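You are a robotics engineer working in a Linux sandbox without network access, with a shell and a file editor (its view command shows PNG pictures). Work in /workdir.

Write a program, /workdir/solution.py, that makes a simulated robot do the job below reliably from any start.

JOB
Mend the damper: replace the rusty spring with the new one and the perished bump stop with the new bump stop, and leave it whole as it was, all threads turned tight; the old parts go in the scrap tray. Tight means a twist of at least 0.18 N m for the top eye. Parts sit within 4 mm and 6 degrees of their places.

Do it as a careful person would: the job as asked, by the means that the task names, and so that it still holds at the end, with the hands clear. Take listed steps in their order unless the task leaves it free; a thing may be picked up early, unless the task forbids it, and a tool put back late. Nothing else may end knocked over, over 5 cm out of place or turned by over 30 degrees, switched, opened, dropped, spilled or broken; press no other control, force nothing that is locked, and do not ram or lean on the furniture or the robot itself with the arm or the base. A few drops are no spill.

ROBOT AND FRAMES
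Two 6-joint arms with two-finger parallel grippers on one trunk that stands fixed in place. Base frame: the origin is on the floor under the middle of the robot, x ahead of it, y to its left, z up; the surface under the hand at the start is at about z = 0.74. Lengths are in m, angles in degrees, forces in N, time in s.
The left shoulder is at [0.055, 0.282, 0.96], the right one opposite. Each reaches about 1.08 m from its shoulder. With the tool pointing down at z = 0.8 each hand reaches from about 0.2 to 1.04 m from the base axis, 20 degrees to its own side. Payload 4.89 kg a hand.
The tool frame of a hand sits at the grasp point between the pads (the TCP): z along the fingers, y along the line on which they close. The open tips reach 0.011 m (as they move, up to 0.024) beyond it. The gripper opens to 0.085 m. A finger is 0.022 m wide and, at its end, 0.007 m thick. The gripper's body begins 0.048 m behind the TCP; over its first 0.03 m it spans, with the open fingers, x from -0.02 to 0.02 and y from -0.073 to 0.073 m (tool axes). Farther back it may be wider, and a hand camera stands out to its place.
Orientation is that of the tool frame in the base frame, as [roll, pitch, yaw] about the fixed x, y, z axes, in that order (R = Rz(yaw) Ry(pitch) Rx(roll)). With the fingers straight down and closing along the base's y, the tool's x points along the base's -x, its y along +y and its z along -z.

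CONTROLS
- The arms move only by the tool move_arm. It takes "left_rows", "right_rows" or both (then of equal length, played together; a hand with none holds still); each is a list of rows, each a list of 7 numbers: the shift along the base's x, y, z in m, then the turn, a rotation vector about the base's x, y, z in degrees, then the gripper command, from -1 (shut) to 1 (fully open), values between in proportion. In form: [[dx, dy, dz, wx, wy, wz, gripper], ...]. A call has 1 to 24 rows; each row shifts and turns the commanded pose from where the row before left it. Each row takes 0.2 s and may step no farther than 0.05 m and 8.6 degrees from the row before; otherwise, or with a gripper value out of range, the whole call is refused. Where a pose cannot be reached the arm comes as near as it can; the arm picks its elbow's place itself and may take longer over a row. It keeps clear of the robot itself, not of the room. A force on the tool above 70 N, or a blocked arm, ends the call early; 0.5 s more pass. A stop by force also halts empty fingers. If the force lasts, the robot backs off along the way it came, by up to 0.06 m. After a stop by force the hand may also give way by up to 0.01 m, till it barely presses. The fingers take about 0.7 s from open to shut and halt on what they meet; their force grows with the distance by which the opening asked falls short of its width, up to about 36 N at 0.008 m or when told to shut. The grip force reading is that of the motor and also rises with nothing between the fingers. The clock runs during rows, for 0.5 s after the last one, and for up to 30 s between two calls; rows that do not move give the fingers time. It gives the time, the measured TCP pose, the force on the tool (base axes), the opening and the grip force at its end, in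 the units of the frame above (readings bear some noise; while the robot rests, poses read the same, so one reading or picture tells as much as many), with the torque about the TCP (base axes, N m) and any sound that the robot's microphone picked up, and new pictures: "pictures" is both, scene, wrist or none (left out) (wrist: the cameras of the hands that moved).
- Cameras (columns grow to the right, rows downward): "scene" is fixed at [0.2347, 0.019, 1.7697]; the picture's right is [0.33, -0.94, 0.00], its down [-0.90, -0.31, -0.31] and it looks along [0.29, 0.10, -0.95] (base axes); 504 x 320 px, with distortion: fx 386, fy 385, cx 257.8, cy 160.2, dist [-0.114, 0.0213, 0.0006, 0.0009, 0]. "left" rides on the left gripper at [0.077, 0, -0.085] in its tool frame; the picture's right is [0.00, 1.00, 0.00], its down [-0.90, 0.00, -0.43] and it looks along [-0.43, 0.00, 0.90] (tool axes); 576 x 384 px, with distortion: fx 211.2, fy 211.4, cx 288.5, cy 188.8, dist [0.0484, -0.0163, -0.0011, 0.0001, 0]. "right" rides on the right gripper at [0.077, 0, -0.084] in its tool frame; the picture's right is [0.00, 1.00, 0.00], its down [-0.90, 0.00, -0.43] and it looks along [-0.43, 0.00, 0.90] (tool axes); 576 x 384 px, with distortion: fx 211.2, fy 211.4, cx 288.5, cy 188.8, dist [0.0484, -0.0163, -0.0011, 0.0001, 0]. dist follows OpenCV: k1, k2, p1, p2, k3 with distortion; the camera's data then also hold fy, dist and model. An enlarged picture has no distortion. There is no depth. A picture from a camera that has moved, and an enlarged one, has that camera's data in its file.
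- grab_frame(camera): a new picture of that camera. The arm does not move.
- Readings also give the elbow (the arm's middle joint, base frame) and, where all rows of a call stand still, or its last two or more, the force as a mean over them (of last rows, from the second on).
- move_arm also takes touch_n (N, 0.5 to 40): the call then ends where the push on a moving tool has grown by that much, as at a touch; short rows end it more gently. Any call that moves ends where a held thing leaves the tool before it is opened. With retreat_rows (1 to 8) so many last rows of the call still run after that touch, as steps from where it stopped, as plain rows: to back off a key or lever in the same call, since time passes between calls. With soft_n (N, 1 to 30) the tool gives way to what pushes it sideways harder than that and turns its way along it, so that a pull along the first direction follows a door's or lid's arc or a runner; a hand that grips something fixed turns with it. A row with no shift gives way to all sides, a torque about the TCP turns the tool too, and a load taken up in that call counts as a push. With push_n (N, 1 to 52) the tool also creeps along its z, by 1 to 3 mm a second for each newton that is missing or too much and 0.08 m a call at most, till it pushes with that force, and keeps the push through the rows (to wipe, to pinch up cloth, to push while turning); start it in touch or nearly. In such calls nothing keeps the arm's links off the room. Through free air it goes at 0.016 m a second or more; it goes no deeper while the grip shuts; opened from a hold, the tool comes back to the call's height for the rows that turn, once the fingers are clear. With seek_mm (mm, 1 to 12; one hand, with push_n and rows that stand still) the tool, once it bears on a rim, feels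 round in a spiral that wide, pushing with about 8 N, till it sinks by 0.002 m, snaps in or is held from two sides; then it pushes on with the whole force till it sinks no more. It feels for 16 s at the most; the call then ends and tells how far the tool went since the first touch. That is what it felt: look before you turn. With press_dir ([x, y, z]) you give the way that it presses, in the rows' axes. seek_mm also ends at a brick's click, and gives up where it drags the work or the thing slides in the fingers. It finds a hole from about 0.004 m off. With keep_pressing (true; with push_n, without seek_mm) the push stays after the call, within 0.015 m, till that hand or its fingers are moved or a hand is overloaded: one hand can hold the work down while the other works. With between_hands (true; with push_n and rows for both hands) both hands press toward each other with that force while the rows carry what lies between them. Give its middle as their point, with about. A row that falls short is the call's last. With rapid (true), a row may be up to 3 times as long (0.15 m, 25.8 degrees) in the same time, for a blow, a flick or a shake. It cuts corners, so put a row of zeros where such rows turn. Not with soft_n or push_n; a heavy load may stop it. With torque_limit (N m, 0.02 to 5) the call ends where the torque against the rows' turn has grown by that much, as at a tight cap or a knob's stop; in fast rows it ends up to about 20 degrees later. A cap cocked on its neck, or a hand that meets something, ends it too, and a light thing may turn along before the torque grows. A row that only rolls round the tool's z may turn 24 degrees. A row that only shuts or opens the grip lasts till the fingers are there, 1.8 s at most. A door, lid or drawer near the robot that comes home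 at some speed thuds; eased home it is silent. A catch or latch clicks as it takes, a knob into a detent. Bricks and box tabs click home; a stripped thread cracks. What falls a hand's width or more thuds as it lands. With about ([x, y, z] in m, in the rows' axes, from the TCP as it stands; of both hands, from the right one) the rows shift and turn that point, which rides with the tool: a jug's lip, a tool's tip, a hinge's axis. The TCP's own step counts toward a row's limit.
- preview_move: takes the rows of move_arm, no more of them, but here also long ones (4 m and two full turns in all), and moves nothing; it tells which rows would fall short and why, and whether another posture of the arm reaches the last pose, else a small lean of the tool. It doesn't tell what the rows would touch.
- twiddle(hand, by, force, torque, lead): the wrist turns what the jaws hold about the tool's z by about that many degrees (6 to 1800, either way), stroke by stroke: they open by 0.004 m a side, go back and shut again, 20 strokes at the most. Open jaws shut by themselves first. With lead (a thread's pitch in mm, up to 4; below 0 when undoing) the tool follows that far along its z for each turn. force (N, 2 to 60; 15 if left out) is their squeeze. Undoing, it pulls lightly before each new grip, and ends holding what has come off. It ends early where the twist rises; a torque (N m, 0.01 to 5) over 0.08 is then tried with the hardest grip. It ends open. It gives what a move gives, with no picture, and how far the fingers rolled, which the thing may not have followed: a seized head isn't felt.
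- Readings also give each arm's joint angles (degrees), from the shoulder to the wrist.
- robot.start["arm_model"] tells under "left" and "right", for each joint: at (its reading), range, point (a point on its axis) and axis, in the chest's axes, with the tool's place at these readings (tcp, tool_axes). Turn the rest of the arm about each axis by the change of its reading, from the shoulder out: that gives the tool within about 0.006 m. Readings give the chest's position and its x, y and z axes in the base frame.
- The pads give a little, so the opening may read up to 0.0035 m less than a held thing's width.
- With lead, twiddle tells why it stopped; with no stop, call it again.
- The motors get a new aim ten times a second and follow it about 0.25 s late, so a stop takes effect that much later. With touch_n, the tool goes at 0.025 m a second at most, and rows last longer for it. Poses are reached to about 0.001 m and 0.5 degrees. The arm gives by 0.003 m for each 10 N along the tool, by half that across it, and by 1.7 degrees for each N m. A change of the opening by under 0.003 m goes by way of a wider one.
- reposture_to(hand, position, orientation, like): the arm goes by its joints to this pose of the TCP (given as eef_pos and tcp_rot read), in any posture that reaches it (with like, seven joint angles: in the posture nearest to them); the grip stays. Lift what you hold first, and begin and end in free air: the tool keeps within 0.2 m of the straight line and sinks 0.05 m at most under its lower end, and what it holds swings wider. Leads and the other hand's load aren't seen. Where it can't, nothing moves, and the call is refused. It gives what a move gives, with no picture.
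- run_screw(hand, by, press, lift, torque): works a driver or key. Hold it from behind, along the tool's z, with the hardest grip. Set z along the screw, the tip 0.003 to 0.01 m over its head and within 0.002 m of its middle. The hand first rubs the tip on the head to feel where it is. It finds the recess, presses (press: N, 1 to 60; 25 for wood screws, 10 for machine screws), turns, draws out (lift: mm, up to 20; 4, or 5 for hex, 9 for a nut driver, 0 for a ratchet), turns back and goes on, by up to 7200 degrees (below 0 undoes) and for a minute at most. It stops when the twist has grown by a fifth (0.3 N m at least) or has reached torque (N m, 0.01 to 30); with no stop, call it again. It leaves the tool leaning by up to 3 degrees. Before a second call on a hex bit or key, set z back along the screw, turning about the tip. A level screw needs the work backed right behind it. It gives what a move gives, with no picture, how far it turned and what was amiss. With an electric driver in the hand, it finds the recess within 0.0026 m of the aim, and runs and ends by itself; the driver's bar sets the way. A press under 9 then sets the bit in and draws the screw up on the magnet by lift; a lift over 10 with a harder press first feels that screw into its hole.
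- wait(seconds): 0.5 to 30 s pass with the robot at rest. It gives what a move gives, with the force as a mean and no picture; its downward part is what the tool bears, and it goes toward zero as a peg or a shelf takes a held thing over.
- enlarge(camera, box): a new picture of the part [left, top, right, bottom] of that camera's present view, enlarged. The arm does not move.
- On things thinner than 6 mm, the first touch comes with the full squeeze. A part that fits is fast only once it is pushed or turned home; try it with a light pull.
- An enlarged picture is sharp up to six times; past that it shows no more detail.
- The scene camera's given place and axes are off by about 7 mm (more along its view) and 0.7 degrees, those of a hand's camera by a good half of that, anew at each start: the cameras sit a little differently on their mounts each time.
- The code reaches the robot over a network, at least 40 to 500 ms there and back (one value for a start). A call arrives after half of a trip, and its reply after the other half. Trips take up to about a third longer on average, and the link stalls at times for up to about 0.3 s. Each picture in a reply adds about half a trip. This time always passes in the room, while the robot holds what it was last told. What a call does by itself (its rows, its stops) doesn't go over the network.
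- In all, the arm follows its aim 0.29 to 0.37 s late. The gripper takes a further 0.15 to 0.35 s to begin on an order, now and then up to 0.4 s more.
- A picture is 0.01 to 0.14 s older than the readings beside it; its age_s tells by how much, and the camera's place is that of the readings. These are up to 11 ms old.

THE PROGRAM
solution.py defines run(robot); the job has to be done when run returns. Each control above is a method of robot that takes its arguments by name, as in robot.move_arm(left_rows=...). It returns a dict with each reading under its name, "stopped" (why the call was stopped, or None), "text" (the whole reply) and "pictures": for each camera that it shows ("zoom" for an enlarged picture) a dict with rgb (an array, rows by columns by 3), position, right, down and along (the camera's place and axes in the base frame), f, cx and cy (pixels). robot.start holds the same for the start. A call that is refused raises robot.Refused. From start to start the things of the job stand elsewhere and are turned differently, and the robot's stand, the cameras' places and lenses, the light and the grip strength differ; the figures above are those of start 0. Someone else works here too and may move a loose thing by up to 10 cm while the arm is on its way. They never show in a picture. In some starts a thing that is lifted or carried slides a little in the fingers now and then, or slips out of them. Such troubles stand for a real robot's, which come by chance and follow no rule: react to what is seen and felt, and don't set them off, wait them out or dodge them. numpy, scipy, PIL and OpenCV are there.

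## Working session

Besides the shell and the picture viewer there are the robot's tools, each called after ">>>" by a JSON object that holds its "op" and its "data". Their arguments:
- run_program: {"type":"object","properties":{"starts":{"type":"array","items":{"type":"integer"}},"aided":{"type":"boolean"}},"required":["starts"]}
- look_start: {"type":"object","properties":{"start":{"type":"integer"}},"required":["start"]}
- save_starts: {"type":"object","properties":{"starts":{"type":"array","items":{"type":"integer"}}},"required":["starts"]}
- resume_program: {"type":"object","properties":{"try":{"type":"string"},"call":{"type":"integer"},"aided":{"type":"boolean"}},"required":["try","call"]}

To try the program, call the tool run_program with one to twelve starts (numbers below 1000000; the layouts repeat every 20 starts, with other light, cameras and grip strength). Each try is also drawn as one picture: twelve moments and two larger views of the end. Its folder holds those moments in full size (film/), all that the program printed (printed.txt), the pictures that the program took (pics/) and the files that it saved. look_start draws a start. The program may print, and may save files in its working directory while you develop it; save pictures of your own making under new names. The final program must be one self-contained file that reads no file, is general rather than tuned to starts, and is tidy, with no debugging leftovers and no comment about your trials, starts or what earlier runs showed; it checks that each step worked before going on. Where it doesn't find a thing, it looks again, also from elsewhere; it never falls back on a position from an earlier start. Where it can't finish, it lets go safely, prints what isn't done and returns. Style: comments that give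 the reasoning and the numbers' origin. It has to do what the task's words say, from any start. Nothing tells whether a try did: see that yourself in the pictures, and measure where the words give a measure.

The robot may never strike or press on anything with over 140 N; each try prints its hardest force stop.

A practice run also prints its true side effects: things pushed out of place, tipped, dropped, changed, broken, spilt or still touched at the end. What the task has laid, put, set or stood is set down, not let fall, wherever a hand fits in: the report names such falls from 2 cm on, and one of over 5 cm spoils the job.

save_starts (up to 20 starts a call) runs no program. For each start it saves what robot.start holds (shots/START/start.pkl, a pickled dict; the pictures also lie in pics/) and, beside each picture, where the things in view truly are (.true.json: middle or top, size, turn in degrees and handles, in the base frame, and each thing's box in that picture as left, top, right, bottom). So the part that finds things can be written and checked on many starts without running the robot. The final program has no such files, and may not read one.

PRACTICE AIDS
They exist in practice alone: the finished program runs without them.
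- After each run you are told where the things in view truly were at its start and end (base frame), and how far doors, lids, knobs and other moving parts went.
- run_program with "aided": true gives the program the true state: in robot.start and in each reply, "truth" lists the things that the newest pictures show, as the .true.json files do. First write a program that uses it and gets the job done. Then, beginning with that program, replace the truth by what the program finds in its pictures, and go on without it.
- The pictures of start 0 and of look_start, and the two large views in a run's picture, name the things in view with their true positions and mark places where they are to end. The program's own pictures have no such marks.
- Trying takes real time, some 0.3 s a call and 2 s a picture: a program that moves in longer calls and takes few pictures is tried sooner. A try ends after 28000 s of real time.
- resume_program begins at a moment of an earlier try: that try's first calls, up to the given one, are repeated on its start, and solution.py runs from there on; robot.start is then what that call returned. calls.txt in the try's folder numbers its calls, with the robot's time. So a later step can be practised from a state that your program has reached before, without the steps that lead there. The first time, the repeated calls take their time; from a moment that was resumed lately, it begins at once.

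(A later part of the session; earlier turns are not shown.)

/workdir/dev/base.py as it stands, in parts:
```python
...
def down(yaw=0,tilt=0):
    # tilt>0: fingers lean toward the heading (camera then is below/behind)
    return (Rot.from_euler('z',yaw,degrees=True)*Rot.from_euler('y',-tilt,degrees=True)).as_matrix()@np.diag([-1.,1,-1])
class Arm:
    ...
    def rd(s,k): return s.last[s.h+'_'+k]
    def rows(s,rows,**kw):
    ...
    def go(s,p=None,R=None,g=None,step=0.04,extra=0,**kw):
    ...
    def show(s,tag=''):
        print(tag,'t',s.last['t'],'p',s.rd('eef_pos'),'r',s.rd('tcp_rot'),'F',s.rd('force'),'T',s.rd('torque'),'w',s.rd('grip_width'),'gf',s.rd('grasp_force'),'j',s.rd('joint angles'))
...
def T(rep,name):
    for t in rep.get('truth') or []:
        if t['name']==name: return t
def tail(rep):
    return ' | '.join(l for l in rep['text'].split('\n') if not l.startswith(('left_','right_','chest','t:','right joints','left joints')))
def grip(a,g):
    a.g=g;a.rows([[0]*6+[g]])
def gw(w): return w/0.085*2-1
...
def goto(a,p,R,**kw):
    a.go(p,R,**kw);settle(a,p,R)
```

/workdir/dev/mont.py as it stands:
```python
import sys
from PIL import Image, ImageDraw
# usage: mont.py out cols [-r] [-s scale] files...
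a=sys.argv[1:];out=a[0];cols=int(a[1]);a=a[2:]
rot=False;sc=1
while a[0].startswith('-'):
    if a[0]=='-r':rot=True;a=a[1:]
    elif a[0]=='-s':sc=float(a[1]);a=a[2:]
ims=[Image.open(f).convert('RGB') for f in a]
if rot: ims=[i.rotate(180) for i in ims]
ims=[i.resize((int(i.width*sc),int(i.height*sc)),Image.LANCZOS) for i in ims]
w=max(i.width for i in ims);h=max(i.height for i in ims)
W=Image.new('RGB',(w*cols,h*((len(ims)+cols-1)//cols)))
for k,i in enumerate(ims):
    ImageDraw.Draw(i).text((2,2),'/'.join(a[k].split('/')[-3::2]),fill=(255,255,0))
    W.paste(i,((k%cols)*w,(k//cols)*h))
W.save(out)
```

```bash
cd /workdir; P=runs/009_start2/pics; python3 dev/mont.py pics/a.png 5 -r -s 0.6 $(ls $P/*zoom.png | tail -14); tail -2 runs/009_start2/calls.txt; grep -v '^    ' runs/009_start2/printed.txt | sed 's/ j \[.*//' | cut -c1-200
```

```text
263 363.3 s move_arm
264 363.3 s enlarge
settle [([0.0, 1.9, -0.1], [0.1, 0.0, -0.1]), ([0.0, -0.6, -0.1], [0.1, 0.0, -0.1]), ([-0.1, -0.5, -0.1], [0.1, 0.0, -0.1]), ([0.8, 0.1, 0.8], [-0.4, -0.2, 0.4])]
pick t 250.2 p [0.4732, -0.2605, 0.7652] r [-179.9, 0.0, -179.9] F [-0.3, 0.1, 0.5] T [0.01, 0.02, -0.02] w 0.0208 gf 38.0
settle [([-1.2, -1.4, -0.2], [-0.0, 0.1, -0.1]), ([0.5, 0.6, 0.0], [0.0, 0.0, -0.1]), ([0.5, 0.6, 0.1], [0.1, 0.0, -0.1]), ([0.5, 0.5, 1.0], [0.1, -0.0, 0.4])]
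STOPPED stopped in row 7 (right hand): the force on the tool changed by as much as was asked; the commanded pose now lies on the row's line, as far along as the tool got
put t 261.3 p [0.6058, -0.0646, 0.9554] r [-180.0, 0.0, -179.9] F [-0.2, 0.1, -0.8] T [0.04, -0.04, 0.0] w 0.0208 gf 37.7
settle [([1.5, -0.5, -0.6], [0.1, 0.0, -0.1]), ([0.1, 0.1, 0.0], [-0.0, -0.0, -0.1])]
pick t 270.4 p [0.4949, -0.1489, 0.8501] r [179.8, 0.0, -179.9] F [0.1, 0.8, 0.6] T [0.03, 0.02, 0.0] w 0.0351 gf 37.7
settle [([0.2, 1.4, -0.7], [-0.2, -0.0, -0.1]), ([0.0, -1.1, 0.9], [-0.2, -0.0, -0.1]), ([0.5, 0.3, -0.2], [0.3, 0.2, 0.4]), ([-0.5, 0.0, 0.4], [-0.2, -0.1, -0.1])]
STOPPED stopped in row 24 (right hand): the force on the tool changed by as much as was asked; the commanded pose now lies on the row's line, as far along as the tool got
put t 290.6 p [0.6051, -0.0645, 0.912] r [179.8, 0.0, -179.9] F [1.0, -0.3, 1.2] T [-0.01, -0.04, 0.0] w 0.0351 gf 37.9
settle [([0.9, 1.2, 1.6], [0.3, -0.1, -0.1]), ([0.3, -0.2, 0.5], [0.3, -0.1, -0.1]), ([-0.8, -0.7, -0.4], [-0.2, -0.3, 0.4]), ([-0.2, 0.5, -0.9], [-0.0, 0.4, -0.1])]
pick t 302.8 p [0.6008, -0.2595, 0.7722] r [179.9, -0.1, -179.9] F [0.3, 0.4, -0.3] T [0.01, 0.02, 0.01] w 0.0361 gf 37.9
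settle [([-0.4, -2.4, 0.4], [0.3, 0.1, -0.1]), ([-0.6, 0.9, 0.6], [-0.2, -0.1, -0.1]), ([0.4, 1.2, -0.6], [0.3, 0.1, 0.4]), ([-0.1, -0.3, 0.7], [-0.1, -0.2, -0.1])]
STOPPED stopped in row 6 (right hand): the force on the tool changed by as much as was asked; the commanded pose now lies on the row's line, as far along as the tool got
put t 313.6 p [0.6042, -0.0658, 0.9672] r [179.9, -0.1, -179.9] F [-1.2, -0.3, 0.5] T [0.0, 0.0, 0.01] w 0.0361 gf 37.8
settle [([0.3, -2.1, 0.2], [0.2, 0.0, -0.1]), ([-0.6, 0.9, 0.4], [0.1, 0.0, -0.1]), ([0.6, 0.3, -0.6], [-0.3, -0.2, 0.4]), ([0.7, 0.2, 0.5], [0.2, 0.0, -0.1])]
pick t 326.2 p [0.6805, -0.2313, 0.8068] r [180.0, 0.2, -179.9] F [0.7, -0.5, 0.5] T [0.0, 0.01, 0.02] w 0.0443 gf 37.1
settle [([-0.3, 1.0, 0.3], [-0.0, 0.2, -0.1]), ([0.1, 0.0, 0.3], [0.2, -0.3, -0.1]), ([0.1, 0.1, -0.2], [0.0, 0.2, 0.4]), ([0.4, -0.7, 0.0], [-0.0, 0.2, -0.2])]
STOPPED stopped in row 7 (right hand): the force on the tool changed by as much as was asked; the commanded pose now lies on the row's line, as far along as the tool got
put t 342.8 p [0.6059, -0.0642, 0.9209] r [-179.8, -0.3, -179.9] F [0.2, 0.2, 0.7] T [0.01, -0.01, 0.01] w 0.0443 gf 37.2
settle [([-0.1, 0.3, -1.2], [-0.2, 0.1, 0.3]), ([-0.3, 0.4, 1.0], [0.0, -0.3, -0.2]), ([1.1, -0.1, 0.7], [-0.2, 0.2, -0.2]), ([-0.3, 0.2, -0.6], [0.4, -0.1, 0.3])]
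pick t 354.8 p [0.5991, -0.1892, 0.7755] r [179.8, 0.2, -179.8] F [-0.2, 0.6, -0.7] T [0.03, -0.03, 0.04] w 0.018 gf 38.2
settle [([-0.3, 0.1, -0.3], [-0.1, -0.1, 0.2])]
STOPPED stopped in row 5 (right hand): the force on the tool changed by as much as was asked; the commanded pose now lies on the row's line, as far along as the tool got
put t 363.3 p [0.605, -0.065, 0.9722] r [179.9, 0.3, -90.2] F [-0.4, -0.9, -0.3] T [0.03, 0.0, 0.02] w 0.018 gf 37.6
```

View /workdir/pics/a.png

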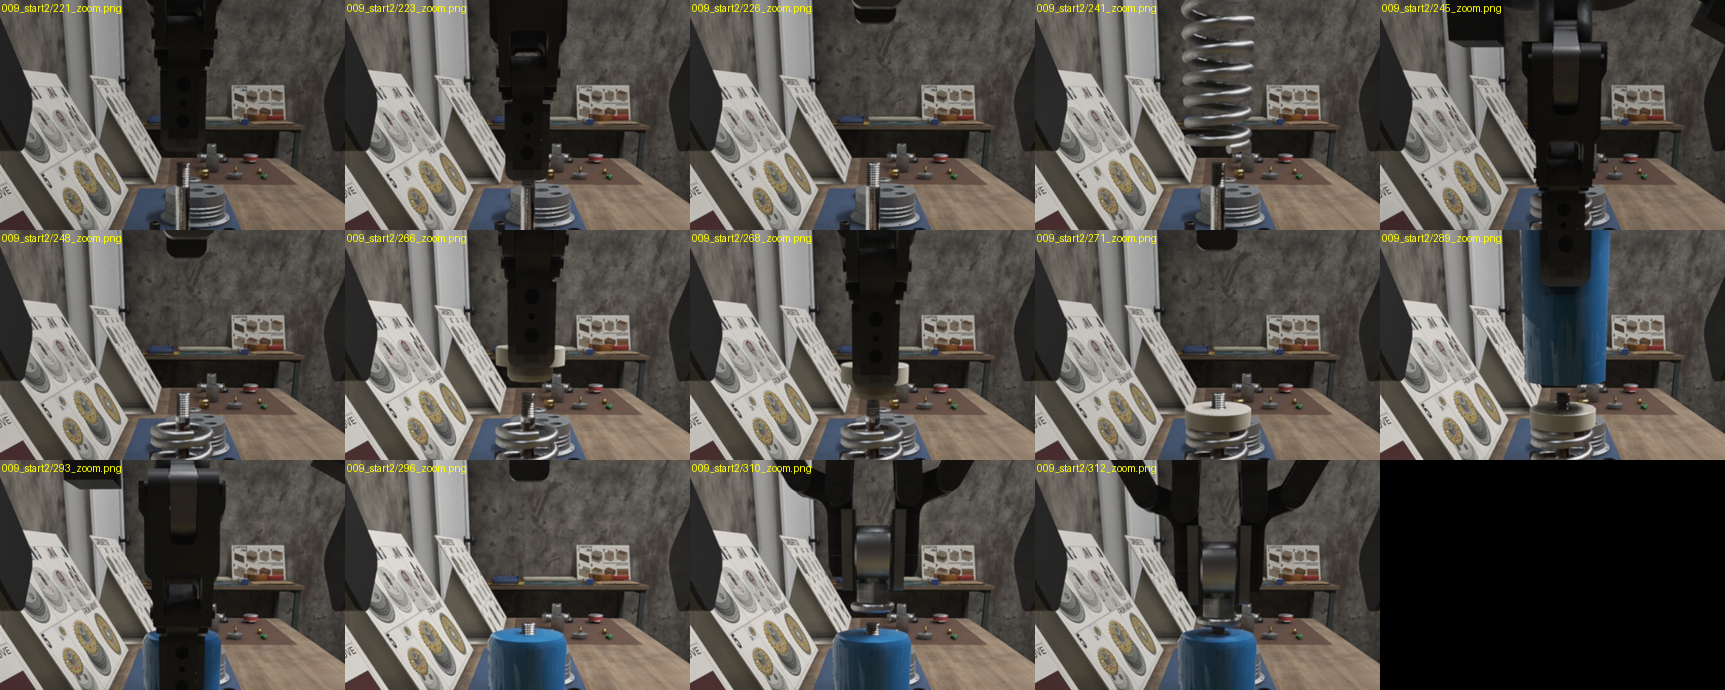

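```bash
cd /workdir; cat > dev/e8.py <<'E'
def run(robot):
    a=Arm(robot,'right');a.g=-1
    D=np.array([0.605,-0.065])
    def view(): 
        r=robot.enlarge(camera='left',box=[240,210,336,274]);t=T(r,'top eye');print('    ',t['centre'],t['yaw'],t['tilt'],t['foot_top_z'])
    for i in range(14):
        done=False
        for k in range(2):
            a.rows([[0,0,0,0,0,-15,-1]]*6,push_n=4,torque_limit=0.1);a.show('turn');print(tail(a.last))
            if a.last['stopped']: done=True;break
        view()
        if done:break
        z=a.rd('eef_pos')[2]
        grip(a,gw(0.045));a.rows([[0,0,0,0,0,22.5,a.g]]*8);goto(a,[*D,z],down(90));grip(a,-1)
    for i in range(25):
        a.rows([[0,0,0,0,0,-1.5,-1]]+[[0]*6+[-1]]*3);a.show('tight');print(tail(a.last))
        if a.rd('torque')[2]>0.33:break
    view()
E
cat dev/base.py dev/e8.py > solution.py
```

```text
(no output)
```

>>> {"op": "resume_program", "data": {"try": "runs/009_start2", "call": 264, "aided": true}}

```text
start 2: the program ran to its end; ended at 501 s after 106 calls; force stops 0; side effects: dp eye is still touched; picture: runs/010_start2/film.png
truly, at the start (base frame, m): new bump stop middle [0.473, -0.261, 0.75], turned -21.0 degrees; new spring middle [0.495, -0.149, 0.799], turned 111.0 degrees; blue shroud middle [0.605, -0.065, 0.893], turned -90.0 degrees; top eye middle [0.605, -0.065, 0.952], turned -90.0 degrees; rusty spring middle [0.605, -0.065, 0.861], turned -90.0 degrees; scrap top [0.547, 0.072, 0.744], turned -75.0 degrees
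truly, at the end (base frame, m): new spring middle [0.605, -0.065, 0.861], turned 110.0 degrees; spring guide middle [0.605, -0.065, 0.92], turned -89.0 degrees; blue shroud middle [0.606, -0.064, 0.893], turned -91.0 degrees; top eye middle [0.605, -0.065, 0.952], turned -128.0 degrees; rusty spring middle [0.526, 0.065, 0.761], turned 105.0 degrees; perished bump stop middle [0.613, 0.089, 0.754], turned -36.0 degrees; scrap top [0.547, 0.072, 0.744], turned -75.0 degrees; scrap tray middle [0.547, 0.072, 0.755], turned -75.0 degrees; damper leaflet middle [0.875, -0.144, 0.873], turned -98.0 degrees; plug cap middle [0.605, 0.3, 0.764], turned -90.0 degrees; head nut middle [0.54, 0.29, 0.749], turned -90.0 degrees; reed valve middle [0.685, 0.335, 0.771], turned -90.0 degrees; head nut middle [0.54, 0.34, 0.749], turned -90.0 degrees; hollow dowel middle [0.605, 0.365, 0.748], turned -90.0 degrees; spark plug middle [0.685, 0.405, 0.794], turned -90.0 degrees; head nut middle [0.54, 0.39, 0.749], turned -90.0 degrees
gf 37.5 j [21.2, 23.6, 0.0, 87.4, 111.0, 90.0, -50.4]

tight t 481.0 p [0.6052, -0.0656, 0.9673] r [-180.0, 0.0, -109.9] F [0.4, -0.7, -1.1] T [-0.04, 0.04, 0.07] w 0.018 gf 38.2 j [21.2, 23.6, 0.0, 87.4, 111.0, 90.0, -49.0]

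tight t 482.5 p [0.6051, -0.0656, 0.9673] r [180.0, 0.0, -111.3] F [-0.5, -0.4, -0.6] T [0.02, 0.01, 0.05] w 0.018 gf 37.9 j [21.2, 23.6, 0.0, 87.4, 111.0, 90.0, -47.6]

tight t 484.0 p [0.6052, -0.0656, 0.9673] r [180.0, 0.0, -112.7] F [-3.4, -0.8, 0.9] T [-0.01, -0.05, 0.05] w 0.018 gf 38.0 j [21.2, 23.6, 0.0, 87.3, 110.9, 90.0, -46.2]

tight t 485.5 p [0.6052, -0.0656, 0.9673] r [180.0, 0.0, -114.2] F [-3.5, -1.7, -0.2] T [0.01, -0.03, 0.13] w 0.018 gf 37.3 j [21.2, 23.6, 0.0, 87.3, 110.9, 90.0, -44.6]

tight t 487.1 p [0.6051, -0.0655, 0.9673] r [180.0, -0.1, -115.6] F [-0.3, 0.5, 0.0] T [0.02, -0.01, 0.09] w 0.018 gf 37.8 j [21.2, 23.6, 0.0, 87.3, 110.9, 90.0, -43.2]

tight t 488.6 p [0.6051, -0.0656, 0.9673] r [-180.0, -0.1, -117.1] F [-0.4, 1.6, 0.0] T [-0.2, -0.17, 0.2] w 0.018 gf 37.3 j [21.2, 23.6, 0.0, 87.3, 110.9, 90.0, -41.7]

tight t 490.1 p [0.6051, -0.0655, 0.9673] r [-180.0, -0.1, -118.5] F [-2.7, -1.1, -0.2] T [-0.26, -0.22, 0.18] w 0.018 gf 37.5 j [21.2, 23.7, 0.0, 87.2, 110.8, 90.1, -40.3]

tight t 491.8 p [0.6051, -0.0655, 0.9673] r [180.0, -0.2, -120.3] F [-1.8, -2.8, 0.3] T [-0.01, 0.06, 0.04] w 0.018 gf 38.0 j [21.2, 23.7, 0.0, 87.1, 110.7, 90.1, -38.4]

tight t 493.3 p [0.6051, -0.0655, 0.9673] r [-179.9, -0.1, -121.6] F [1.0, -2.2, 0.8] T [-0.15, 0.19, 0.1] w 0.018 gf 37.7 j [21.2, 23.6, 0.0, 87.4, 111.0, 90.1, -37.1]

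tight t 494.8 p [0.6051, -0.0655, 0.9672] r [180.0, -0.1, -123.1] F [-3.3, -1.9, 0.5] T [0.27, 0.13, 0.14] w 0.018 gf 37.8 j [21.2, 23.6, 0.0, 87.3, 110.8, 90.1, -35.7]

tight t 496.3 p [0.6051, -0.0655, 0.9672] r [180.0, -0.1, -124.4] F [-1.4, 0.8, 0.4] T [-0.33, -0.19, 0.27] w 0.018 gf 38.0 j [21.2, 23.6, 0.0, 87.3, 110.8, 90.0, -34.4]

tight t 497.8 p [0.6051, -0.0655, 0.9672] r [-180.0, -0.1, -126.1] F [-0.2, 1.6, -0.3] T [0.12, 0.13, 0.24] w 0.018 gf 37.8 j [21.2, 23.6, 0.0, 87.3, 110.8, 90.0, -32.7]

tight t 499.4 p [0.6051, -0.0655, 0.9671] r [180.0, -0.1, -127.3] F [-2.6, -0.8, 1.6] T [-0.42, -0.09, 0.29] w 0.018 gf 37.9 j [21.2, 23.7, 0.0, 87.3, 110.8, 90.0, -31.5]

tight t 500.9 p [0.6051, -0.0655, 0.9671] r [180.0, -0.2, -128.9] F [-1.9, 0.2, 1.6] T [-0.41, -0.03, 0.34] w 0.018 gf 38.1 j [21.2, 23.7, 0.0, 87.2, 110.7, 90.1, -29.9]

     [0.605, -0.065, 0.952] -128.0 0 [0.931, 0.973]
```

```bash
cd /workdir; grep -v '^$' runs/010_start2/printed.txt | grep -v settle | sed -e 's/ j \[.*//' -e 's/ w 0.*//' | cut -c1-170 | head -48; tail -1 runs/010_start2/calls.txt
```

```text
turn t 365.3 p [0.6053, -0.0649, 0.972] r [179.9, 0.3, 179.6] F [2.3, 2.7, 4.1] T [0.01, 0.07, 0.04]
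turn t 367.2 p [0.6052, -0.065, 0.9717] r [179.8, 0.2, 89.7] F [-1.0, -0.8, 4.8] T [-0.01, 0.06, 0.05]
     [0.605, -0.065, 0.957] 90.0 0 [0.936, 0.978]
turn t 380.2 p [0.6055, -0.065, 0.9716] r [179.7, -0.1, -179.9] F [-0.5, -0.2, 2.5] T [0.0, 0.04, 0.04]
turn t 382.1 p [0.6049, -0.0655, 0.9713] r [179.7, -0.2, 90.3] F [-1.0, -0.6, 5.4] T [-0.02, 0.04, 0.03]
     [0.605, -0.065, 0.956] -90.0 0 [0.935, 0.977]
turn t 394.3 p [0.6045, -0.0649, 0.971] r [-180.0, -0.3, 179.9] F [-0.1, -0.5, 2.0] T [0.0, 0.02, 0.0]
turn t 396.2 p [0.6049, -0.0646, 0.9707] r [179.9, -0.4, 89.9] F [4.3, 1.1, 2.5] T [-0.01, 0.02, 0.02]
     [0.605, -0.065, 0.956] 90.0 0 [0.935, 0.977]
turn t 408.5 p [0.6053, -0.0651, 0.9703] r [-179.9, 0.0, -180.0] F [-0.3, -0.7, 4.1] T [0.02, 0.05, 0.05]
turn t 410.4 p [0.605, -0.0653, 0.9699] r [-179.9, 0.0, 90.1] F [0.0, 0.1, 2.7] T [0.02, -0.01, 0.04]
     [0.605, -0.065, 0.955] -90.0 0 [0.934, 0.976]
turn t 422.7 p [0.6049, -0.065, 0.9693] r [-179.6, 0.3, 179.7] F [-0.4, -1.2, 3.9] T [0.05, 0.08, -0.01]
turn t 424.6 p [0.6053, -0.0648, 0.9692] r [-179.7, 0.4, 89.7] F [0.0, -0.6, 2.2] T [0.0, -0.01, -0.02]
     [0.605, -0.065, 0.954] 90.0 0 [0.933, 0.975]
turn t 436.9 p [0.6049, -0.065, 0.9687] r [180.0, -0.3, -179.6] F [0.0, -0.5, 4.1] T [-0.01, 0.02, 0.02]
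turn t 438.7 p [0.6049, -0.0649, 0.9686] r [180.0, -0.3, 90.1] F [3.7, 1.5, 4.2] T [-0.05, 0.08, 0.04]
     [0.605, -0.065, 0.954] -90.0 0 [0.933, 0.975]
turn t 450.9 p [0.6049, -0.065, 0.9679] r [179.8, -0.1, 179.8] F [0.1, -1.5, 4.8] T [-0.02, 0.0, 0.05]
turn t 452.8 p [0.6049, -0.0648, 0.9677] r [179.8, 0.0, 89.6] F [-0.4, -0.4, 3.4] T [0.01, 0.02, 0.04]
     [0.605, -0.065, 0.953] 90.0 0 [0.932, 0.974]
turn t 464.6 p [0.6051, -0.065, 0.9672] r [-179.8, -0.1, 179.8] F [-1.5, -0.3, 3.6] T [0.02, 0.02, 0.01]
turn t 466.5 p [0.605, -0.0651, 0.9669] r [-179.8, 0.0, 90.0] F [-2.1, -0.5, 3.8] T [0.0, 0.06, 0.05]
     [0.605, -0.065, 0.952] -90.0 0 [0.931, 0.973]
STOPPED stopped in row 3 (right hand): the torque grew by the amount asked; the commanded pose is now the measured one
turn t 477.9 p [0.6052, -0.0656, 0.9673] r [-179.9, 0.0, -107.1] F [-0.1, -1.0, 0.8] T [0.03, -0.01, -0.12]
stopped in row 3 (right hand): the torque grew by the amount asked; the commanded pose is now the measured one
     [0.605, -0.065, 0.952] -107.0 0 [0.931, 0.973]
tight t 479.5 p [0.6052, -0.0656, 0.9673] r [180.0, 0.0, -108.4] F [-0.3, -0.2, 0.7] T [0.0, 0.01, -0.01]
tight t 481.0 p [0.6052, -0.0656, 0.9673] r [-180.0, 0.0, -109.9] F [0.4, -0.7, -1.1] T [-0.04, 0.04, 0.07]
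tight t 482.5 p [0.6051, -0.0656, 0.9673] r [180.0, 0.0, -111.3] F [-0.5, -0.4, -0.6] T [0.02, 0.01, 0.05]
tight t 484.0 p [0.6052, -0.0656, 0.9673] r [180.0, 0.0, -112.7] F [-3.4, -0.8, 0.9] T [-0.01, -0.05, 0.05]
tight t 485.5 p [0.6052, -0.0656, 0.9673] r [180.0, 0.0, -114.2] F [-3.5, -1.7, -0.2] T [0.01, -0.03, 0.13]
tight t 487.1 p [0.6051, -0.0655, 0.9673] r [180.0, -0.1, -115.6] F [-0.3, 0.5, 0.0] T [0.02, -0.01, 0.09]
tight t 488.6 p [0.6051, -0.0656, 0.9673] r [-180.0, -0.1, -117.1] F [-0.4, 1.6, 0.0] T [-0.2, -0.17, 0.2]
tight t 490.1 p [0.6051, -0.0655, 0.9673] r [-180.0, -0.1, -118.5] F [-2.7, -1.1, -0.2] T [-0.26, -0.22, 0.18]
tight t 491.8 p [0.6051, -0.0655, 0.9673] r [180.0, -0.2, -120.3] F [-1.8, -2.8, 0.3] T [-0.01, 0.06, 0.04]
tight t 493.3 p [0.6051, -0.0655, 0.9673] r [-179.9, -0.1, -121.6] F [1.0, -2.2, 0.8] T [-0.15, 0.19, 0.1]
tight t 494.8 p [0.6051, -0.0655, 0.9672] r [180.0, -0.1, -123.1] F [-3.3, -1.9, 0.5] T [0.27, 0.13, 0.14]
tight t 496.3 p [0.6051, -0.0655, 0.9672] r [180.0, -0.1, -124.4] F [-1.4, 0.8, 0.4] T [-0.33, -0.19, 0.27]
tight t 497.8 p [0.6051, -0.0655, 0.9672] r [-180.0, -0.1, -126.1] F [-0.2, 1.6, -0.3] T [0.12, 0.13, 0.24]
tight t 499.4 p [0.6051, -0.0655, 0.9671] r [180.0, -0.1, -127.3] F [-2.6, -0.8, 1.6] T [-0.42, -0.09, 0.29]
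tight t 500.9 p [0.6051, -0.0655, 0.9671] r [180.0, -0.2, -128.9] F [-1.9, 0.2, 1.6] T [-0.41, -0.03, 0.34]
     [0.605, -0.065, 0.952] -128.0 0 [0.931, 0.973]
370 500.9 s enlarge
```

```bash
cd /workdir; cat > dev/e9.py <<'E'
def run(robot):
    a=Arm(robot,'right');a.g=-1
    D=np.array([0.605,-0.065])
    def view(): 
        r=robot.enlarge(camera='left',box=[240,210,336,274]);t=T(r,'top eye');print('    ',t['centre'],t['yaw'],t['tilt'],t['foot_top_z'])
    def tq():
        v=[]
        for i in range(4):
            r=robot.wait(seconds=0.5);v.append(r['right_torque'][2])
        print('yaw',r['right_tcp_rot'][2],'Tz',v,round(np.mean(v),3),tail(r))
    tq();print(robot.wait(seconds=2)['text'].split('right_eef_pos')[1])
    grip(a,gw(0.045));view();a.rows([[0]*6+[a.g]]*5);view();grip(a,-1);tq()
    for i in range(5):
        a.rows([[0,0,0,0,0,3,-1]]+[[0]*6+[-1]]*2);tq()
    view()
    for i in range(22):
        a.rows([[0,0,0,0,0,-6,-1]]+[[0]*6+[-1]]*2);print(tail(a.last),a.rd('grip_width'),end=' ');tq()
    view()
E
cat dev/base.py dev/e9.py > solution.py
```

```text
(no output)
```

>>> {"op": "resume_program", "data": {"try": "runs/010_start2", "call": 370, "aided": true}}

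```text
start 2: the program ran to its end; ended at 669 s after 151 calls; force stops 0; side effects: dp eye is still touched; picture: runs/011_start2/film.png
truly, at the start (base frame, m): new bump stop middle [0.473, -0.261, 0.75], turned -21.0 degrees; new spring middle [0.495, -0.149, 0.799], turned 111.0 degrees; blue shroud middle [0.605, -0.065, 0.893], turned -90.0 degrees; top eye middle [0.605, -0.065, 0.952], turned -90.0 degrees; rusty spring middle [0.605, -0.065, 0.861], turned -90.0 degrees; scrap top [0.547, 0.072, 0.744], turned -75.0 degrees
truly, at the end (base frame, m): new spring middle [0.605, -0.065, 0.861], turned 107.0 degrees; blue shroud middle [0.606, -0.065, 0.893], turned -102.0 degrees; top eye middle [0.605, -0.065, 0.952], turned -166.0 degrees; rusty spring middle [0.526, 0.065, 0.761], turned 105.0 degrees; perished bump stop middle [0.613, 0.089, 0.754], turned -36.0 degrees; scrap top [0.547, 0.072, 0.744], turned -75.0 degrees; scrap tray middle [0.547, 0.072, 0.755], turned -75.0 degrees; damper leaflet middle [0.875, -0.144, 0.873], turned -98.0 degrees; plug cap middle [0.605, 0.3, 0.764], turned -90.0 degrees; head nut middle [0.54, 0.29, 0.749], turned -90.0 degrees; reed valve middle [0.685, 0.335, 0.771], turned -90.0 degrees; head nut middle [0.54, 0.34, 0.749], turned -90.0 degrees; rubber bush middle [0.525, -0.405, 0.751], turned -90.0 degrees; head nut middle [0.54, 0.39, 0.749], turned -90.0 degrees
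yaw -129.1 Tz [0.31, 0.13, 0.01, 0.24] 0.172 
: [0.6048, -0.0653, 0.9671]
right_tcp_rot: [-180.0, -0.2, -129.2]
right_force: [-1.7, -1.3, 1.3]
right_mean force: [-0.1, -0.19, 0.51]
right_torque: [-0.25, -0.11, 0.1]
right_grip_width: 0.018
right_grasp_force: 37.2
right_joint angles: [21.2, 23.7, 0.0, 87.2, 110.7, 90.1, -29.6]
right_elbow: [0.2195, -0.3521, 1.3504]
chest position: [0.0, -0.0001, 0.96]
chest axes: [[1.0, 0.0, 0.0], [0.0, 1.0, 0.0], [0.0, 0.0, 1.0]]
     [0.605, -0.065, 0.952] -129.0 0 [0.931, 0.973]
     [0.605, -0.065, 0.952] -129.0 0 [0.931, 0.973]
yaw -129.1 Tz [0.02, 0.0, 0.1, 0.01] 0.032 
yaw -126.6 Tz [-0.15, -0.02, -0.09, 0.0] -0.065 
yaw -123.6 Tz [-0.14, -0.11, -0.11, -0.04] -0.1 
yaw -120.6 Tz [-0.09, -0.02, 0.03, 0.04] -0.01 
yaw -117.6 Tz [-0.08, -0.03, -0.01, 0.06] -0.015 
yaw -114.4 Tz [-0.09, -0.06, -0.05, 0.08] -0.03 
     [0.605, -0.065, 0.952] -114.0 0 [0.931, 0.973]
 0.018 yaw -120.3 Tz [0.0, 0.05, 0.09, 0.06] 0.05 
 0.018 yaw -126.2 Tz [0.08, 0.16, 0.13, 0.0] 0.092 
 0.018 yaw -132.1 Tz [0.32, 0.17, 0.09, 0.14] 0.18 
 0.018 yaw -137.8 Tz [0.28, 0.31, 0.38, 0.19] 0.29 
 0.0182 yaw -143.9 Tz [0.57, 0.47, 0.53, 0.35] 0.48 
 0.0188 yaw -149.3 Tz [0.77, 0.69, 0.63, 0.61] 0.675 
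 0.0202 yaw -155.1 Tz [0.77, 0.64, 0.72, 0.58] 0.678 
 0.0215 yaw -160.9 Tz [0.89, 0.79, 0.65, 0.75] 0.77 
 0.023 yaw -167.1 Tz [0.83, 0.85, 0.86, 0.86] 0.85 
 0.0244 yaw -173.2 Tz [0.79, 0.74, 0.68, 0.73] 0.735 
 0.0255 yaw -179.3 Tz [0.74, 0.71, 0.65, 0.68] 0.695 
 0.0268 yaw 174.8 Tz [0.84, 0.66, 0.6, 0.74] 0.71 
 0.0275 yaw 168.5 Tz [0.67, 0.67, 0.65, 0.62] 0.653 
 0.0285 yaw 162.3 Tz [0.75, 0.51, 0.6, 0.64] 0.625 
 0.0292 yaw 156.4 Tz [0.57, 0.55, 0.63, 0.51] 0.565 
 0.0292 yaw 150.2 Tz [0.61, 0.47, 0.43, 0.51] 0.505 
 0.0295 yaw 144.1 Tz [0.57, 0.49, 0.43, 0.49] 0.495 
 0.0272 yaw 137.2 Tz [0.1, 0.15, 0.1, 0.03] 0.095 
 0.0222 yaw 131.6 Tz [0.26, 0.24, 0.26, 0.26] 0.255 
 0.02 yaw 125.8 Tz [0.33, 0.32, 0.32, 0.34] 0.328 
 0.0189 yaw 119.9 Tz [0.41, 0.38, 0.39, 0.38] 0.39 
 0.0169 yaw 113.9 Tz [0.47, 0.46, 0.41, 0.41] 0.437 
     [0.605, -0.065, 0.952] -166.0 0 [0.931, 0.973]
```

```bash
cd /workdir; cat runs/011_start2/printed.txt | grep -v '^left\|^chest' | cut -c1-170
```

```text
yaw -129.1 Tz [0.31, 0.13, 0.01, 0.24] 0.172 
: [0.6048, -0.0653, 0.9671]
right_tcp_rot: [-180.0, -0.2, -129.2]
right_force: [-1.7, -1.3, 1.3]
right_mean force: [-0.1, -0.19, 0.51]
right_torque: [-0.25, -0.11, 0.1]
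right_grip_width: 0.018
right_grasp_force: 37.2
right_joint angles: [21.2, 23.7, 0.0, 87.2, 110.7, 90.1, -29.6]
right_elbow: [0.2195, -0.3521, 1.3504]
     [0.605, -0.065, 0.952] -129.0 0 [0.931, 0.973]
     [0.605, -0.065, 0.952] -129.0 0 [0.931, 0.973]
yaw -129.1 Tz [0.02, 0.0, 0.1, 0.01] 0.032 
yaw -126.6 Tz [-0.15, -0.02, -0.09, 0.0] -0.065 
yaw -123.6 Tz [-0.14, -0.11, -0.11, -0.04] -0.1 
yaw -120.6 Tz [-0.09, -0.02, 0.03, 0.04] -0.01 
yaw -117.6 Tz [-0.08, -0.03, -0.01, 0.06] -0.015 
yaw -114.4 Tz [-0.09, -0.06, -0.05, 0.08] -0.03 
     [0.605, -0.065, 0.952] -114.0 0 [0.931, 0.973]
 0.018 yaw -120.3 Tz [0.0, 0.05, 0.09, 0.06] 0.05 
 0.018 yaw -126.2 Tz [0.08, 0.16, 0.13, 0.0] 0.092 
 0.018 yaw -132.1 Tz [0.32, 0.17, 0.09, 0.14] 0.18 
 0.018 yaw -137.8 Tz [0.28, 0.31, 0.38, 0.19] 0.29 
 0.0182 yaw -143.9 Tz [0.57, 0.47, 0.53, 0.35] 0.48 
 0.0188 yaw -149.3 Tz [0.77, 0.69, 0.63, 0.61] 0.675 
 0.0202 yaw -155.1 Tz [0.77, 0.64, 0.72, 0.58] 0.678 
 0.0215 yaw -160.9 Tz [0.89, 0.79, 0.65, 0.75] 0.77 
 0.023 yaw -167.1 Tz [0.83, 0.85, 0.86, 0.86] 0.85 
 0.0244 yaw -173.2 Tz [0.79, 0.74, 0.68, 0.73] 0.735 
 0.0255 yaw -179.3 Tz [0.74, 0.71, 0.65, 0.68] 0.695 
 0.0268 yaw 174.8 Tz [0.84, 0.66, 0.6, 0.74] 0.71 
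 0.0275 yaw 168.5 Tz [0.67, 0.67, 0.65, 0.62] 0.653 
 0.0285 yaw 162.3 Tz [0.75, 0.51, 0.6, 0.64] 0.625 
 0.0292 yaw 156.4 Tz [0.57, 0.55, 0.63, 0.51] 0.565 
 0.0292 yaw 150.2 Tz [0.61, 0.47, 0.43, 0.51] 0.505 
 0.0295 yaw 144.1 Tz [0.57, 0.49, 0.43, 0.49] 0.495 
 0.0272 yaw 137.2 Tz [0.1, 0.15, 0.1, 0.03] 0.095 
 0.0222 yaw 131.6 Tz [0.26, 0.24, 0.26, 0.26] 0.255 
 0.02 yaw 125.8 Tz [0.33, 0.32, 0.32, 0.34] 0.328 
 0.0189 yaw 119.9 Tz [0.41, 0.38, 0.39, 0.38] 0.39 
 0.0169 yaw 113.9 Tz [0.47, 0.46, 0.41, 0.41] 0.437 
     [0.605, -0.065, 0.952] -166.0 0 [0.931, 0.973]
```

```bash
cd /workdir; cat > dev/e10.py <<'E'
def run(robot):
    a=Arm(robot,'right');a.g=-1
    D=np.array([0.605,-0.065])
    def view(): 
        r=robot.enlarge(camera='left',box=[240,210,336,274]);t=T(r,'top eye');print('    ',t['centre'],t['yaw'],t['tilt'],t['foot_top_z'])
    a.go([*D,0.98],step=0.003);view()
    R=down(150)
    goto(a,[*D,0.978],R);a.go(a.p+[0,0,-0.012],touch_n=4,step=0.002);a.show('put');view()
    for i in range(14):
        a.rows([[0,0,0,0,0,-15,-1]]*12,push_n=4,torque_limit=0.1);a.show('turn')
        view()
        if a.last['stopped']:break
        z=a.rd('eef_pos')[2]
        grip(a,gw(0.045));a.rows([[0,0,0,0,0,22.5,a.g]]*8);grip(a,-1)
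    for i in range(25):
        a.rows([[0,0,0,0,0,-3,-1]]);a.show('tight')
        if a.rd('torque')[2]>0.5:break
    view()
E
cat dev/base.py dev/e10.py > solution.py
```

```text
(no output)
```

>>> {"op": "resume_program", "data": {"try": "runs/009_start2", "call": 264, "aided": true}}

```text
start 2: the program ran to its end; ended at 449 s after 59 calls; force stops 0; side effects: dp eye is still touched; picture: runs/012_start2/film.png
truly, at the start (base frame, m): new bump stop middle [0.473, -0.261, 0.75], turned -21.0 degrees; new spring middle [0.495, -0.149, 0.799], turned 111.0 degrees; blue shroud middle [0.605, -0.065, 0.893], turned -90.0 degrees; top eye middle [0.605, -0.065, 0.952], turned -90.0 degrees; rusty spring middle [0.605, -0.065, 0.861], turned -90.0 degrees; scrap top [0.547, 0.072, 0.744], turned -75.0 degrees
truly, at the end (base frame, m): new spring middle [0.605, -0.065, 0.861], turned 110.0 degrees; blue shroud middle [0.606, -0.064, 0.893], turned -90.0 degrees; top eye middle [0.605, -0.065, 0.952], turned -62.0 degrees; rusty spring middle [0.526, 0.065, 0.761], turned 105.0 degrees; perished bump stop middle [0.613, 0.089, 0.754], turned -36.0 degrees; scrap top [0.547, 0.072, 0.744], turned -75.0 degrees; scrap tray middle [0.547, 0.072, 0.755], turned -75.0 degrees; damper leaflet middle [0.875, -0.144, 0.873], turned -98.0 degrees; plug cap middle [0.605, 0.3, 0.764], turned -90.0 degrees; head nut middle [0.54, 0.29, 0.749], turned -90.0 degrees; reed valve middle [0.685, 0.335, 0.771], turned -90.0 degrees; head nut middle [0.54, 0.34, 0.749], turned -90.0 degrees; rubber bush middle [0.525, -0.405, 0.751], turned -90.0 degrees; head nut middle [0.54, 0.39, 0.749], turned -90.0 degrees
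1, 24.0, 0.0, 87.9, 111.7, 89.7, 50.8]
     [0.605, -0.065, 0.953] 150.0 0 [0.932, 0.974]
STOPPED stopped in row 12 (right hand): the torque grew by the amount asked; the commanded pose is now the measured one
turn t 437.9 p [0.6044, -0.0647, 0.9598] r [180.0, -0.4, 151.1] F [-0.3, -0.2, 0.6] T [0.02, 0.0, -0.07] w 0.0177 gf 38.0 j [21.1, 24.1, 0.0, 87.8, 111.6, 89.7, 50.0]
     [0.605, -0.065, 0.952] -29.0 0 [0.931, 0.973]
tight t 438.9 p [0.6044, -0.0646, 0.9598] r [-180.0, -0.4, 148.4] F [0.5, -0.7, 0.0] T [0.01, 0.0, 0.12] w 0.0177 gf 37.6 j [21.1, 24.1, 0.0, 87.8, 111.6, 89.7, 52.7]
tight t 439.8 p [0.6044, -0.0646, 0.9598] r [-179.9, -0.4, 145.3] F [1.4, -0.6, 0.6] T [0.01, 0.04, 0.1] w 0.0177 gf 38.0 j [21.1, 24.1, 0.0, 87.8, 111.6, 89.7, 55.8]
tight t 440.7 p [0.6044, -0.0646, 0.9598] r [-179.9, -0.4, 142.4] F [0.3, 0.8, 0.2] T [-0.05, -0.06, 0.14] w 0.0177 gf 37.3 j [21.1, 24.1, 0.0, 87.8, 111.6, 89.7, 58.7]
tight t 441.6 p [0.6044, -0.0646, 0.9598] r [-179.9, -0.4, 139.4] F [-0.3, -1.0, 3.3] T [0.29, 0.19, 0.09] w 0.0177 gf 37.5 j [21.1, 24.1, 0.0, 87.8, 111.6, 89.7, 61.7]
tight t 442.5 p [0.6045, -0.0646, 0.9597] r [180.0, -0.5, 136.6] F [-6.2, 2.3, 4.5] T [-0.09, -0.11, 0.27] w 0.0177 gf 37.6 j [21.0, 24.1, 0.0, 87.8, 111.6, 89.5, 64.4]
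tight t 443.4 p [0.6045, -0.0646, 0.9597] r [-179.9, -0.7, 133.7] F [-4.9, -0.4, 4.6] T [-0.16, -0.25, 0.31] w 0.0177 gf 37.5 j [21.0, 24.1, 0.0, 87.7, 111.5, 89.4, 67.3]
tight t 444.4 p [0.6045, -0.0646, 0.9597] r [-179.9, -0.6, 131.0] F [-2.1, 0.1, 4.3] T [-0.18, -0.21, 0.35] w 0.0177 gf 37.6 j [21.0, 24.1, 0.0, 87.7, 111.5, 89.5, 70.0]
tight t 445.3 p [0.6045, -0.0645, 0.9597] r [-179.9, -0.6, 128.1] F [-0.3, 0.2, 1.4] T [-0.12, 0.3, 0.47] w 0.0181 gf 38.0 j [21.0, 24.0, 0.0, 87.8, 111.6, 89.4, 72.9]
tight t 446.2 p [0.6045, -0.0645, 0.9597] r [-179.9, -0.6, 125.1] F [2.8, 1.3, -0.7] T [0.17, 0.29, 0.38] w 0.0181 gf 37.8 j [21.0, 24.0, 0.0, 87.8, 111.7, 89.4, 75.9]
tight t 447.1 p [0.6045, -0.0645, 0.9597] r [-180.0, -0.6, 122.4] F [2.6, 0.6, 0.5] T [0.21, 0.32, 0.44] w 0.0181 gf 37.9 j [21.0, 24.0, 0.0, 87.9, 111.7, 89.4, 78.6]
tight t 448.0 p [0.6046, -0.0645, 0.9597] r [-179.9, -0.6, 119.2] F [-0.2, -0.3, 0.0] T [-0.09, -0.47, 0.5] w 0.0181 gf 37.6 j [21.0, 24.0, 0.0, 87.9, 111.8, 89.4, 81.8]
tight t 448.9 p [0.6046, -0.0645, 0.9597] r [180.0, -0.6, 116.5] F [2.1, 1.5, 0.1] T [0.21, 0.39, 0.63] w 0.0181 gf 37.5 j [21.0, 24.0, 0.0, 88.0, 111.8, 89.4, 84.5]
     [0.605, -0.065, 0.952] -62.0 0 [0.931, 0.973]
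```

```bash
cd /workdir; grep -v '^$' runs/012_start2/printed.txt | grep -v settle | sed -e 's/ j \[.*//' -e 's/ w 0.*//' | cut -c1-170
```

```text
     [0.604, -0.066, 0.965] -90.0 0 [0.944, 0.986]
STOPPED stopped in row 5 (right hand): the force on the tool changed by as much as was asked; the commanded pose now lies on the row's line, as far along as the tool got
put t 372.3 p [0.6049, -0.065, 0.9724] r [179.9, 0.2, -30.0] F [0.2, -0.2, -1.2] T [0.0, 0.0, 0.05]
     [0.605, -0.065, 0.957] -30.0 0 [0.936, 0.978]
turn t 375.5 p [0.6052, -0.0649, 0.9717] r [-180.0, 0.0, 150.1] F [-0.4, -2.7, 1.7] T [-0.02, -0.01, 0.03]
     [0.605, -0.065, 0.957] 150.0 0 [0.936, 0.978]
turn t 384.7 p [0.605, -0.0648, 0.9692] r [179.9, -0.3, 150.3] F [-3.1, -1.6, 3.1] T [-0.01, -0.01, 0.05]
     [0.605, -0.065, 0.956] -30.0 0 [0.935, 0.977]
turn t 393.4 p [0.605, -0.065, 0.9676] r [-180.0, -0.1, 150.3] F [-4.2, -5.3, 4.6] T [0.02, -0.01, 0.02]
     [0.605, -0.065, 0.956] 150.0 0 [0.935, 0.977]
turn t 402.3 p [0.605, -0.0651, 0.9656] r [180.0, -0.3, 150.3] F [-4.8, -2.0, 4.2] T [-0.02, 0.02, 0.04]
     [0.605, -0.065, 0.955] -30.0 0 [0.934, 0.976]
turn t 411.1 p [0.6049, -0.0649, 0.9631] r [-180.0, -0.2, 150.3] F [-3.2, -4.5, 3.4] T [0.02, 0.02, 0.02]
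     [0.605, -0.065, 0.954] 150.0 0 [0.933, 0.975]
turn t 419.8 p [0.6045, -0.0648, 0.9609] r [-179.9, -0.2, 150.2] F [-5.9, -3.3, 3.2] T [0.05, 0.02, 0.04]
     [0.605, -0.065, 0.954] -30.0 0 [0.933, 0.975]
turn t 428.7 p [0.6048, -0.0648, 0.9605] r [179.9, -0.3, 150.3] F [-3.9, -2.4, 4.3] T [0.02, 0.02, -0.02]
     [0.605, -0.065, 0.953] 150.0 0 [0.932, 0.974]
STOPPED stopped in row 12 (right hand): the torque grew by the amount asked; the commanded pose is now the measured one
turn t 437.9 p [0.6044, -0.0647, 0.9598] r [180.0, -0.4, 151.1] F [-0.3, -0.2, 0.6] T [0.02, 0.0, -0.07]
     [0.605, -0.065, 0.952] -29.0 0 [0.931, 0.973]
tight t 438.9 p [0.6044, -0.0646, 0.9598] r [-180.0, -0.4, 148.4] F [0.5, -0.7, 0.0] T [0.01, 0.0, 0.12]
tight t 439.8 p [0.6044, -0.0646, 0.9598] r [-179.9, -0.4, 145.3] F [1.4, -0.6, 0.6] T [0.01, 0.04, 0.1]
tight t 440.7 p [0.6044, -0.0646, 0.9598] r [-179.9, -0.4, 142.4] F [0.3, 0.8, 0.2] T [-0.05, -0.06, 0.14]
tight t 441.6 p [0.6044, -0.0646, 0.9598] r [-179.9, -0.4, 139.4] F [-0.3, -1.0, 3.3] T [0.29, 0.19, 0.09]
tight t 442.5 p [0.6045, -0.0646, 0.9597] r [180.0, -0.5, 136.6] F [-6.2, 2.3, 4.5] T [-0.09, -0.11, 0.27]
tight t 443.4 p [0.6045, -0.0646, 0.9597] r [-179.9, -0.7, 133.7] F [-4.9, -0.4, 4.6] T [-0.16, -0.25, 0.31]
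tight t 444.4 p [0.6045, -0.0646, 0.9597] r [-179.9, -0.6, 131.0] F [-2.1, 0.1, 4.3] T [-0.18, -0.21, 0.35]
tight t 445.3 p [0.6045, -0.0645, 0.9597] r [-179.9, -0.6, 128.1] F [-0.3, 0.2, 1.4] T [-0.12, 0.3, 0.47]
tight t 446.2 p [0.6045, -0.0645, 0.9597] r [-179.9, -0.6, 125.1] F [2.8, 1.3, -0.7] T [0.17, 0.29, 0.38]
tight t 447.1 p [0.6045, -0.0645, 0.9597] r [-180.0, -0.6, 122.4] F [2.6, 0.6, 0.5] T [0.21, 0.32, 0.44]
tight t 448.0 p [0.6046, -0.0645, 0.9597] r [-179.9, -0.6, 119.2] F [-0.2, -0.3, 0.0] T [-0.09, -0.47, 0.5]
tight t 448.9 p [0.6046, -0.0645, 0.9597] r [180.0, -0.6, 116.5] F [2.1, 1.5, 0.1] T [0.21, 0.39, 0.63]
     [0.605, -0.065, 0.952] -62.0 0 [0.931, 0.973]
```

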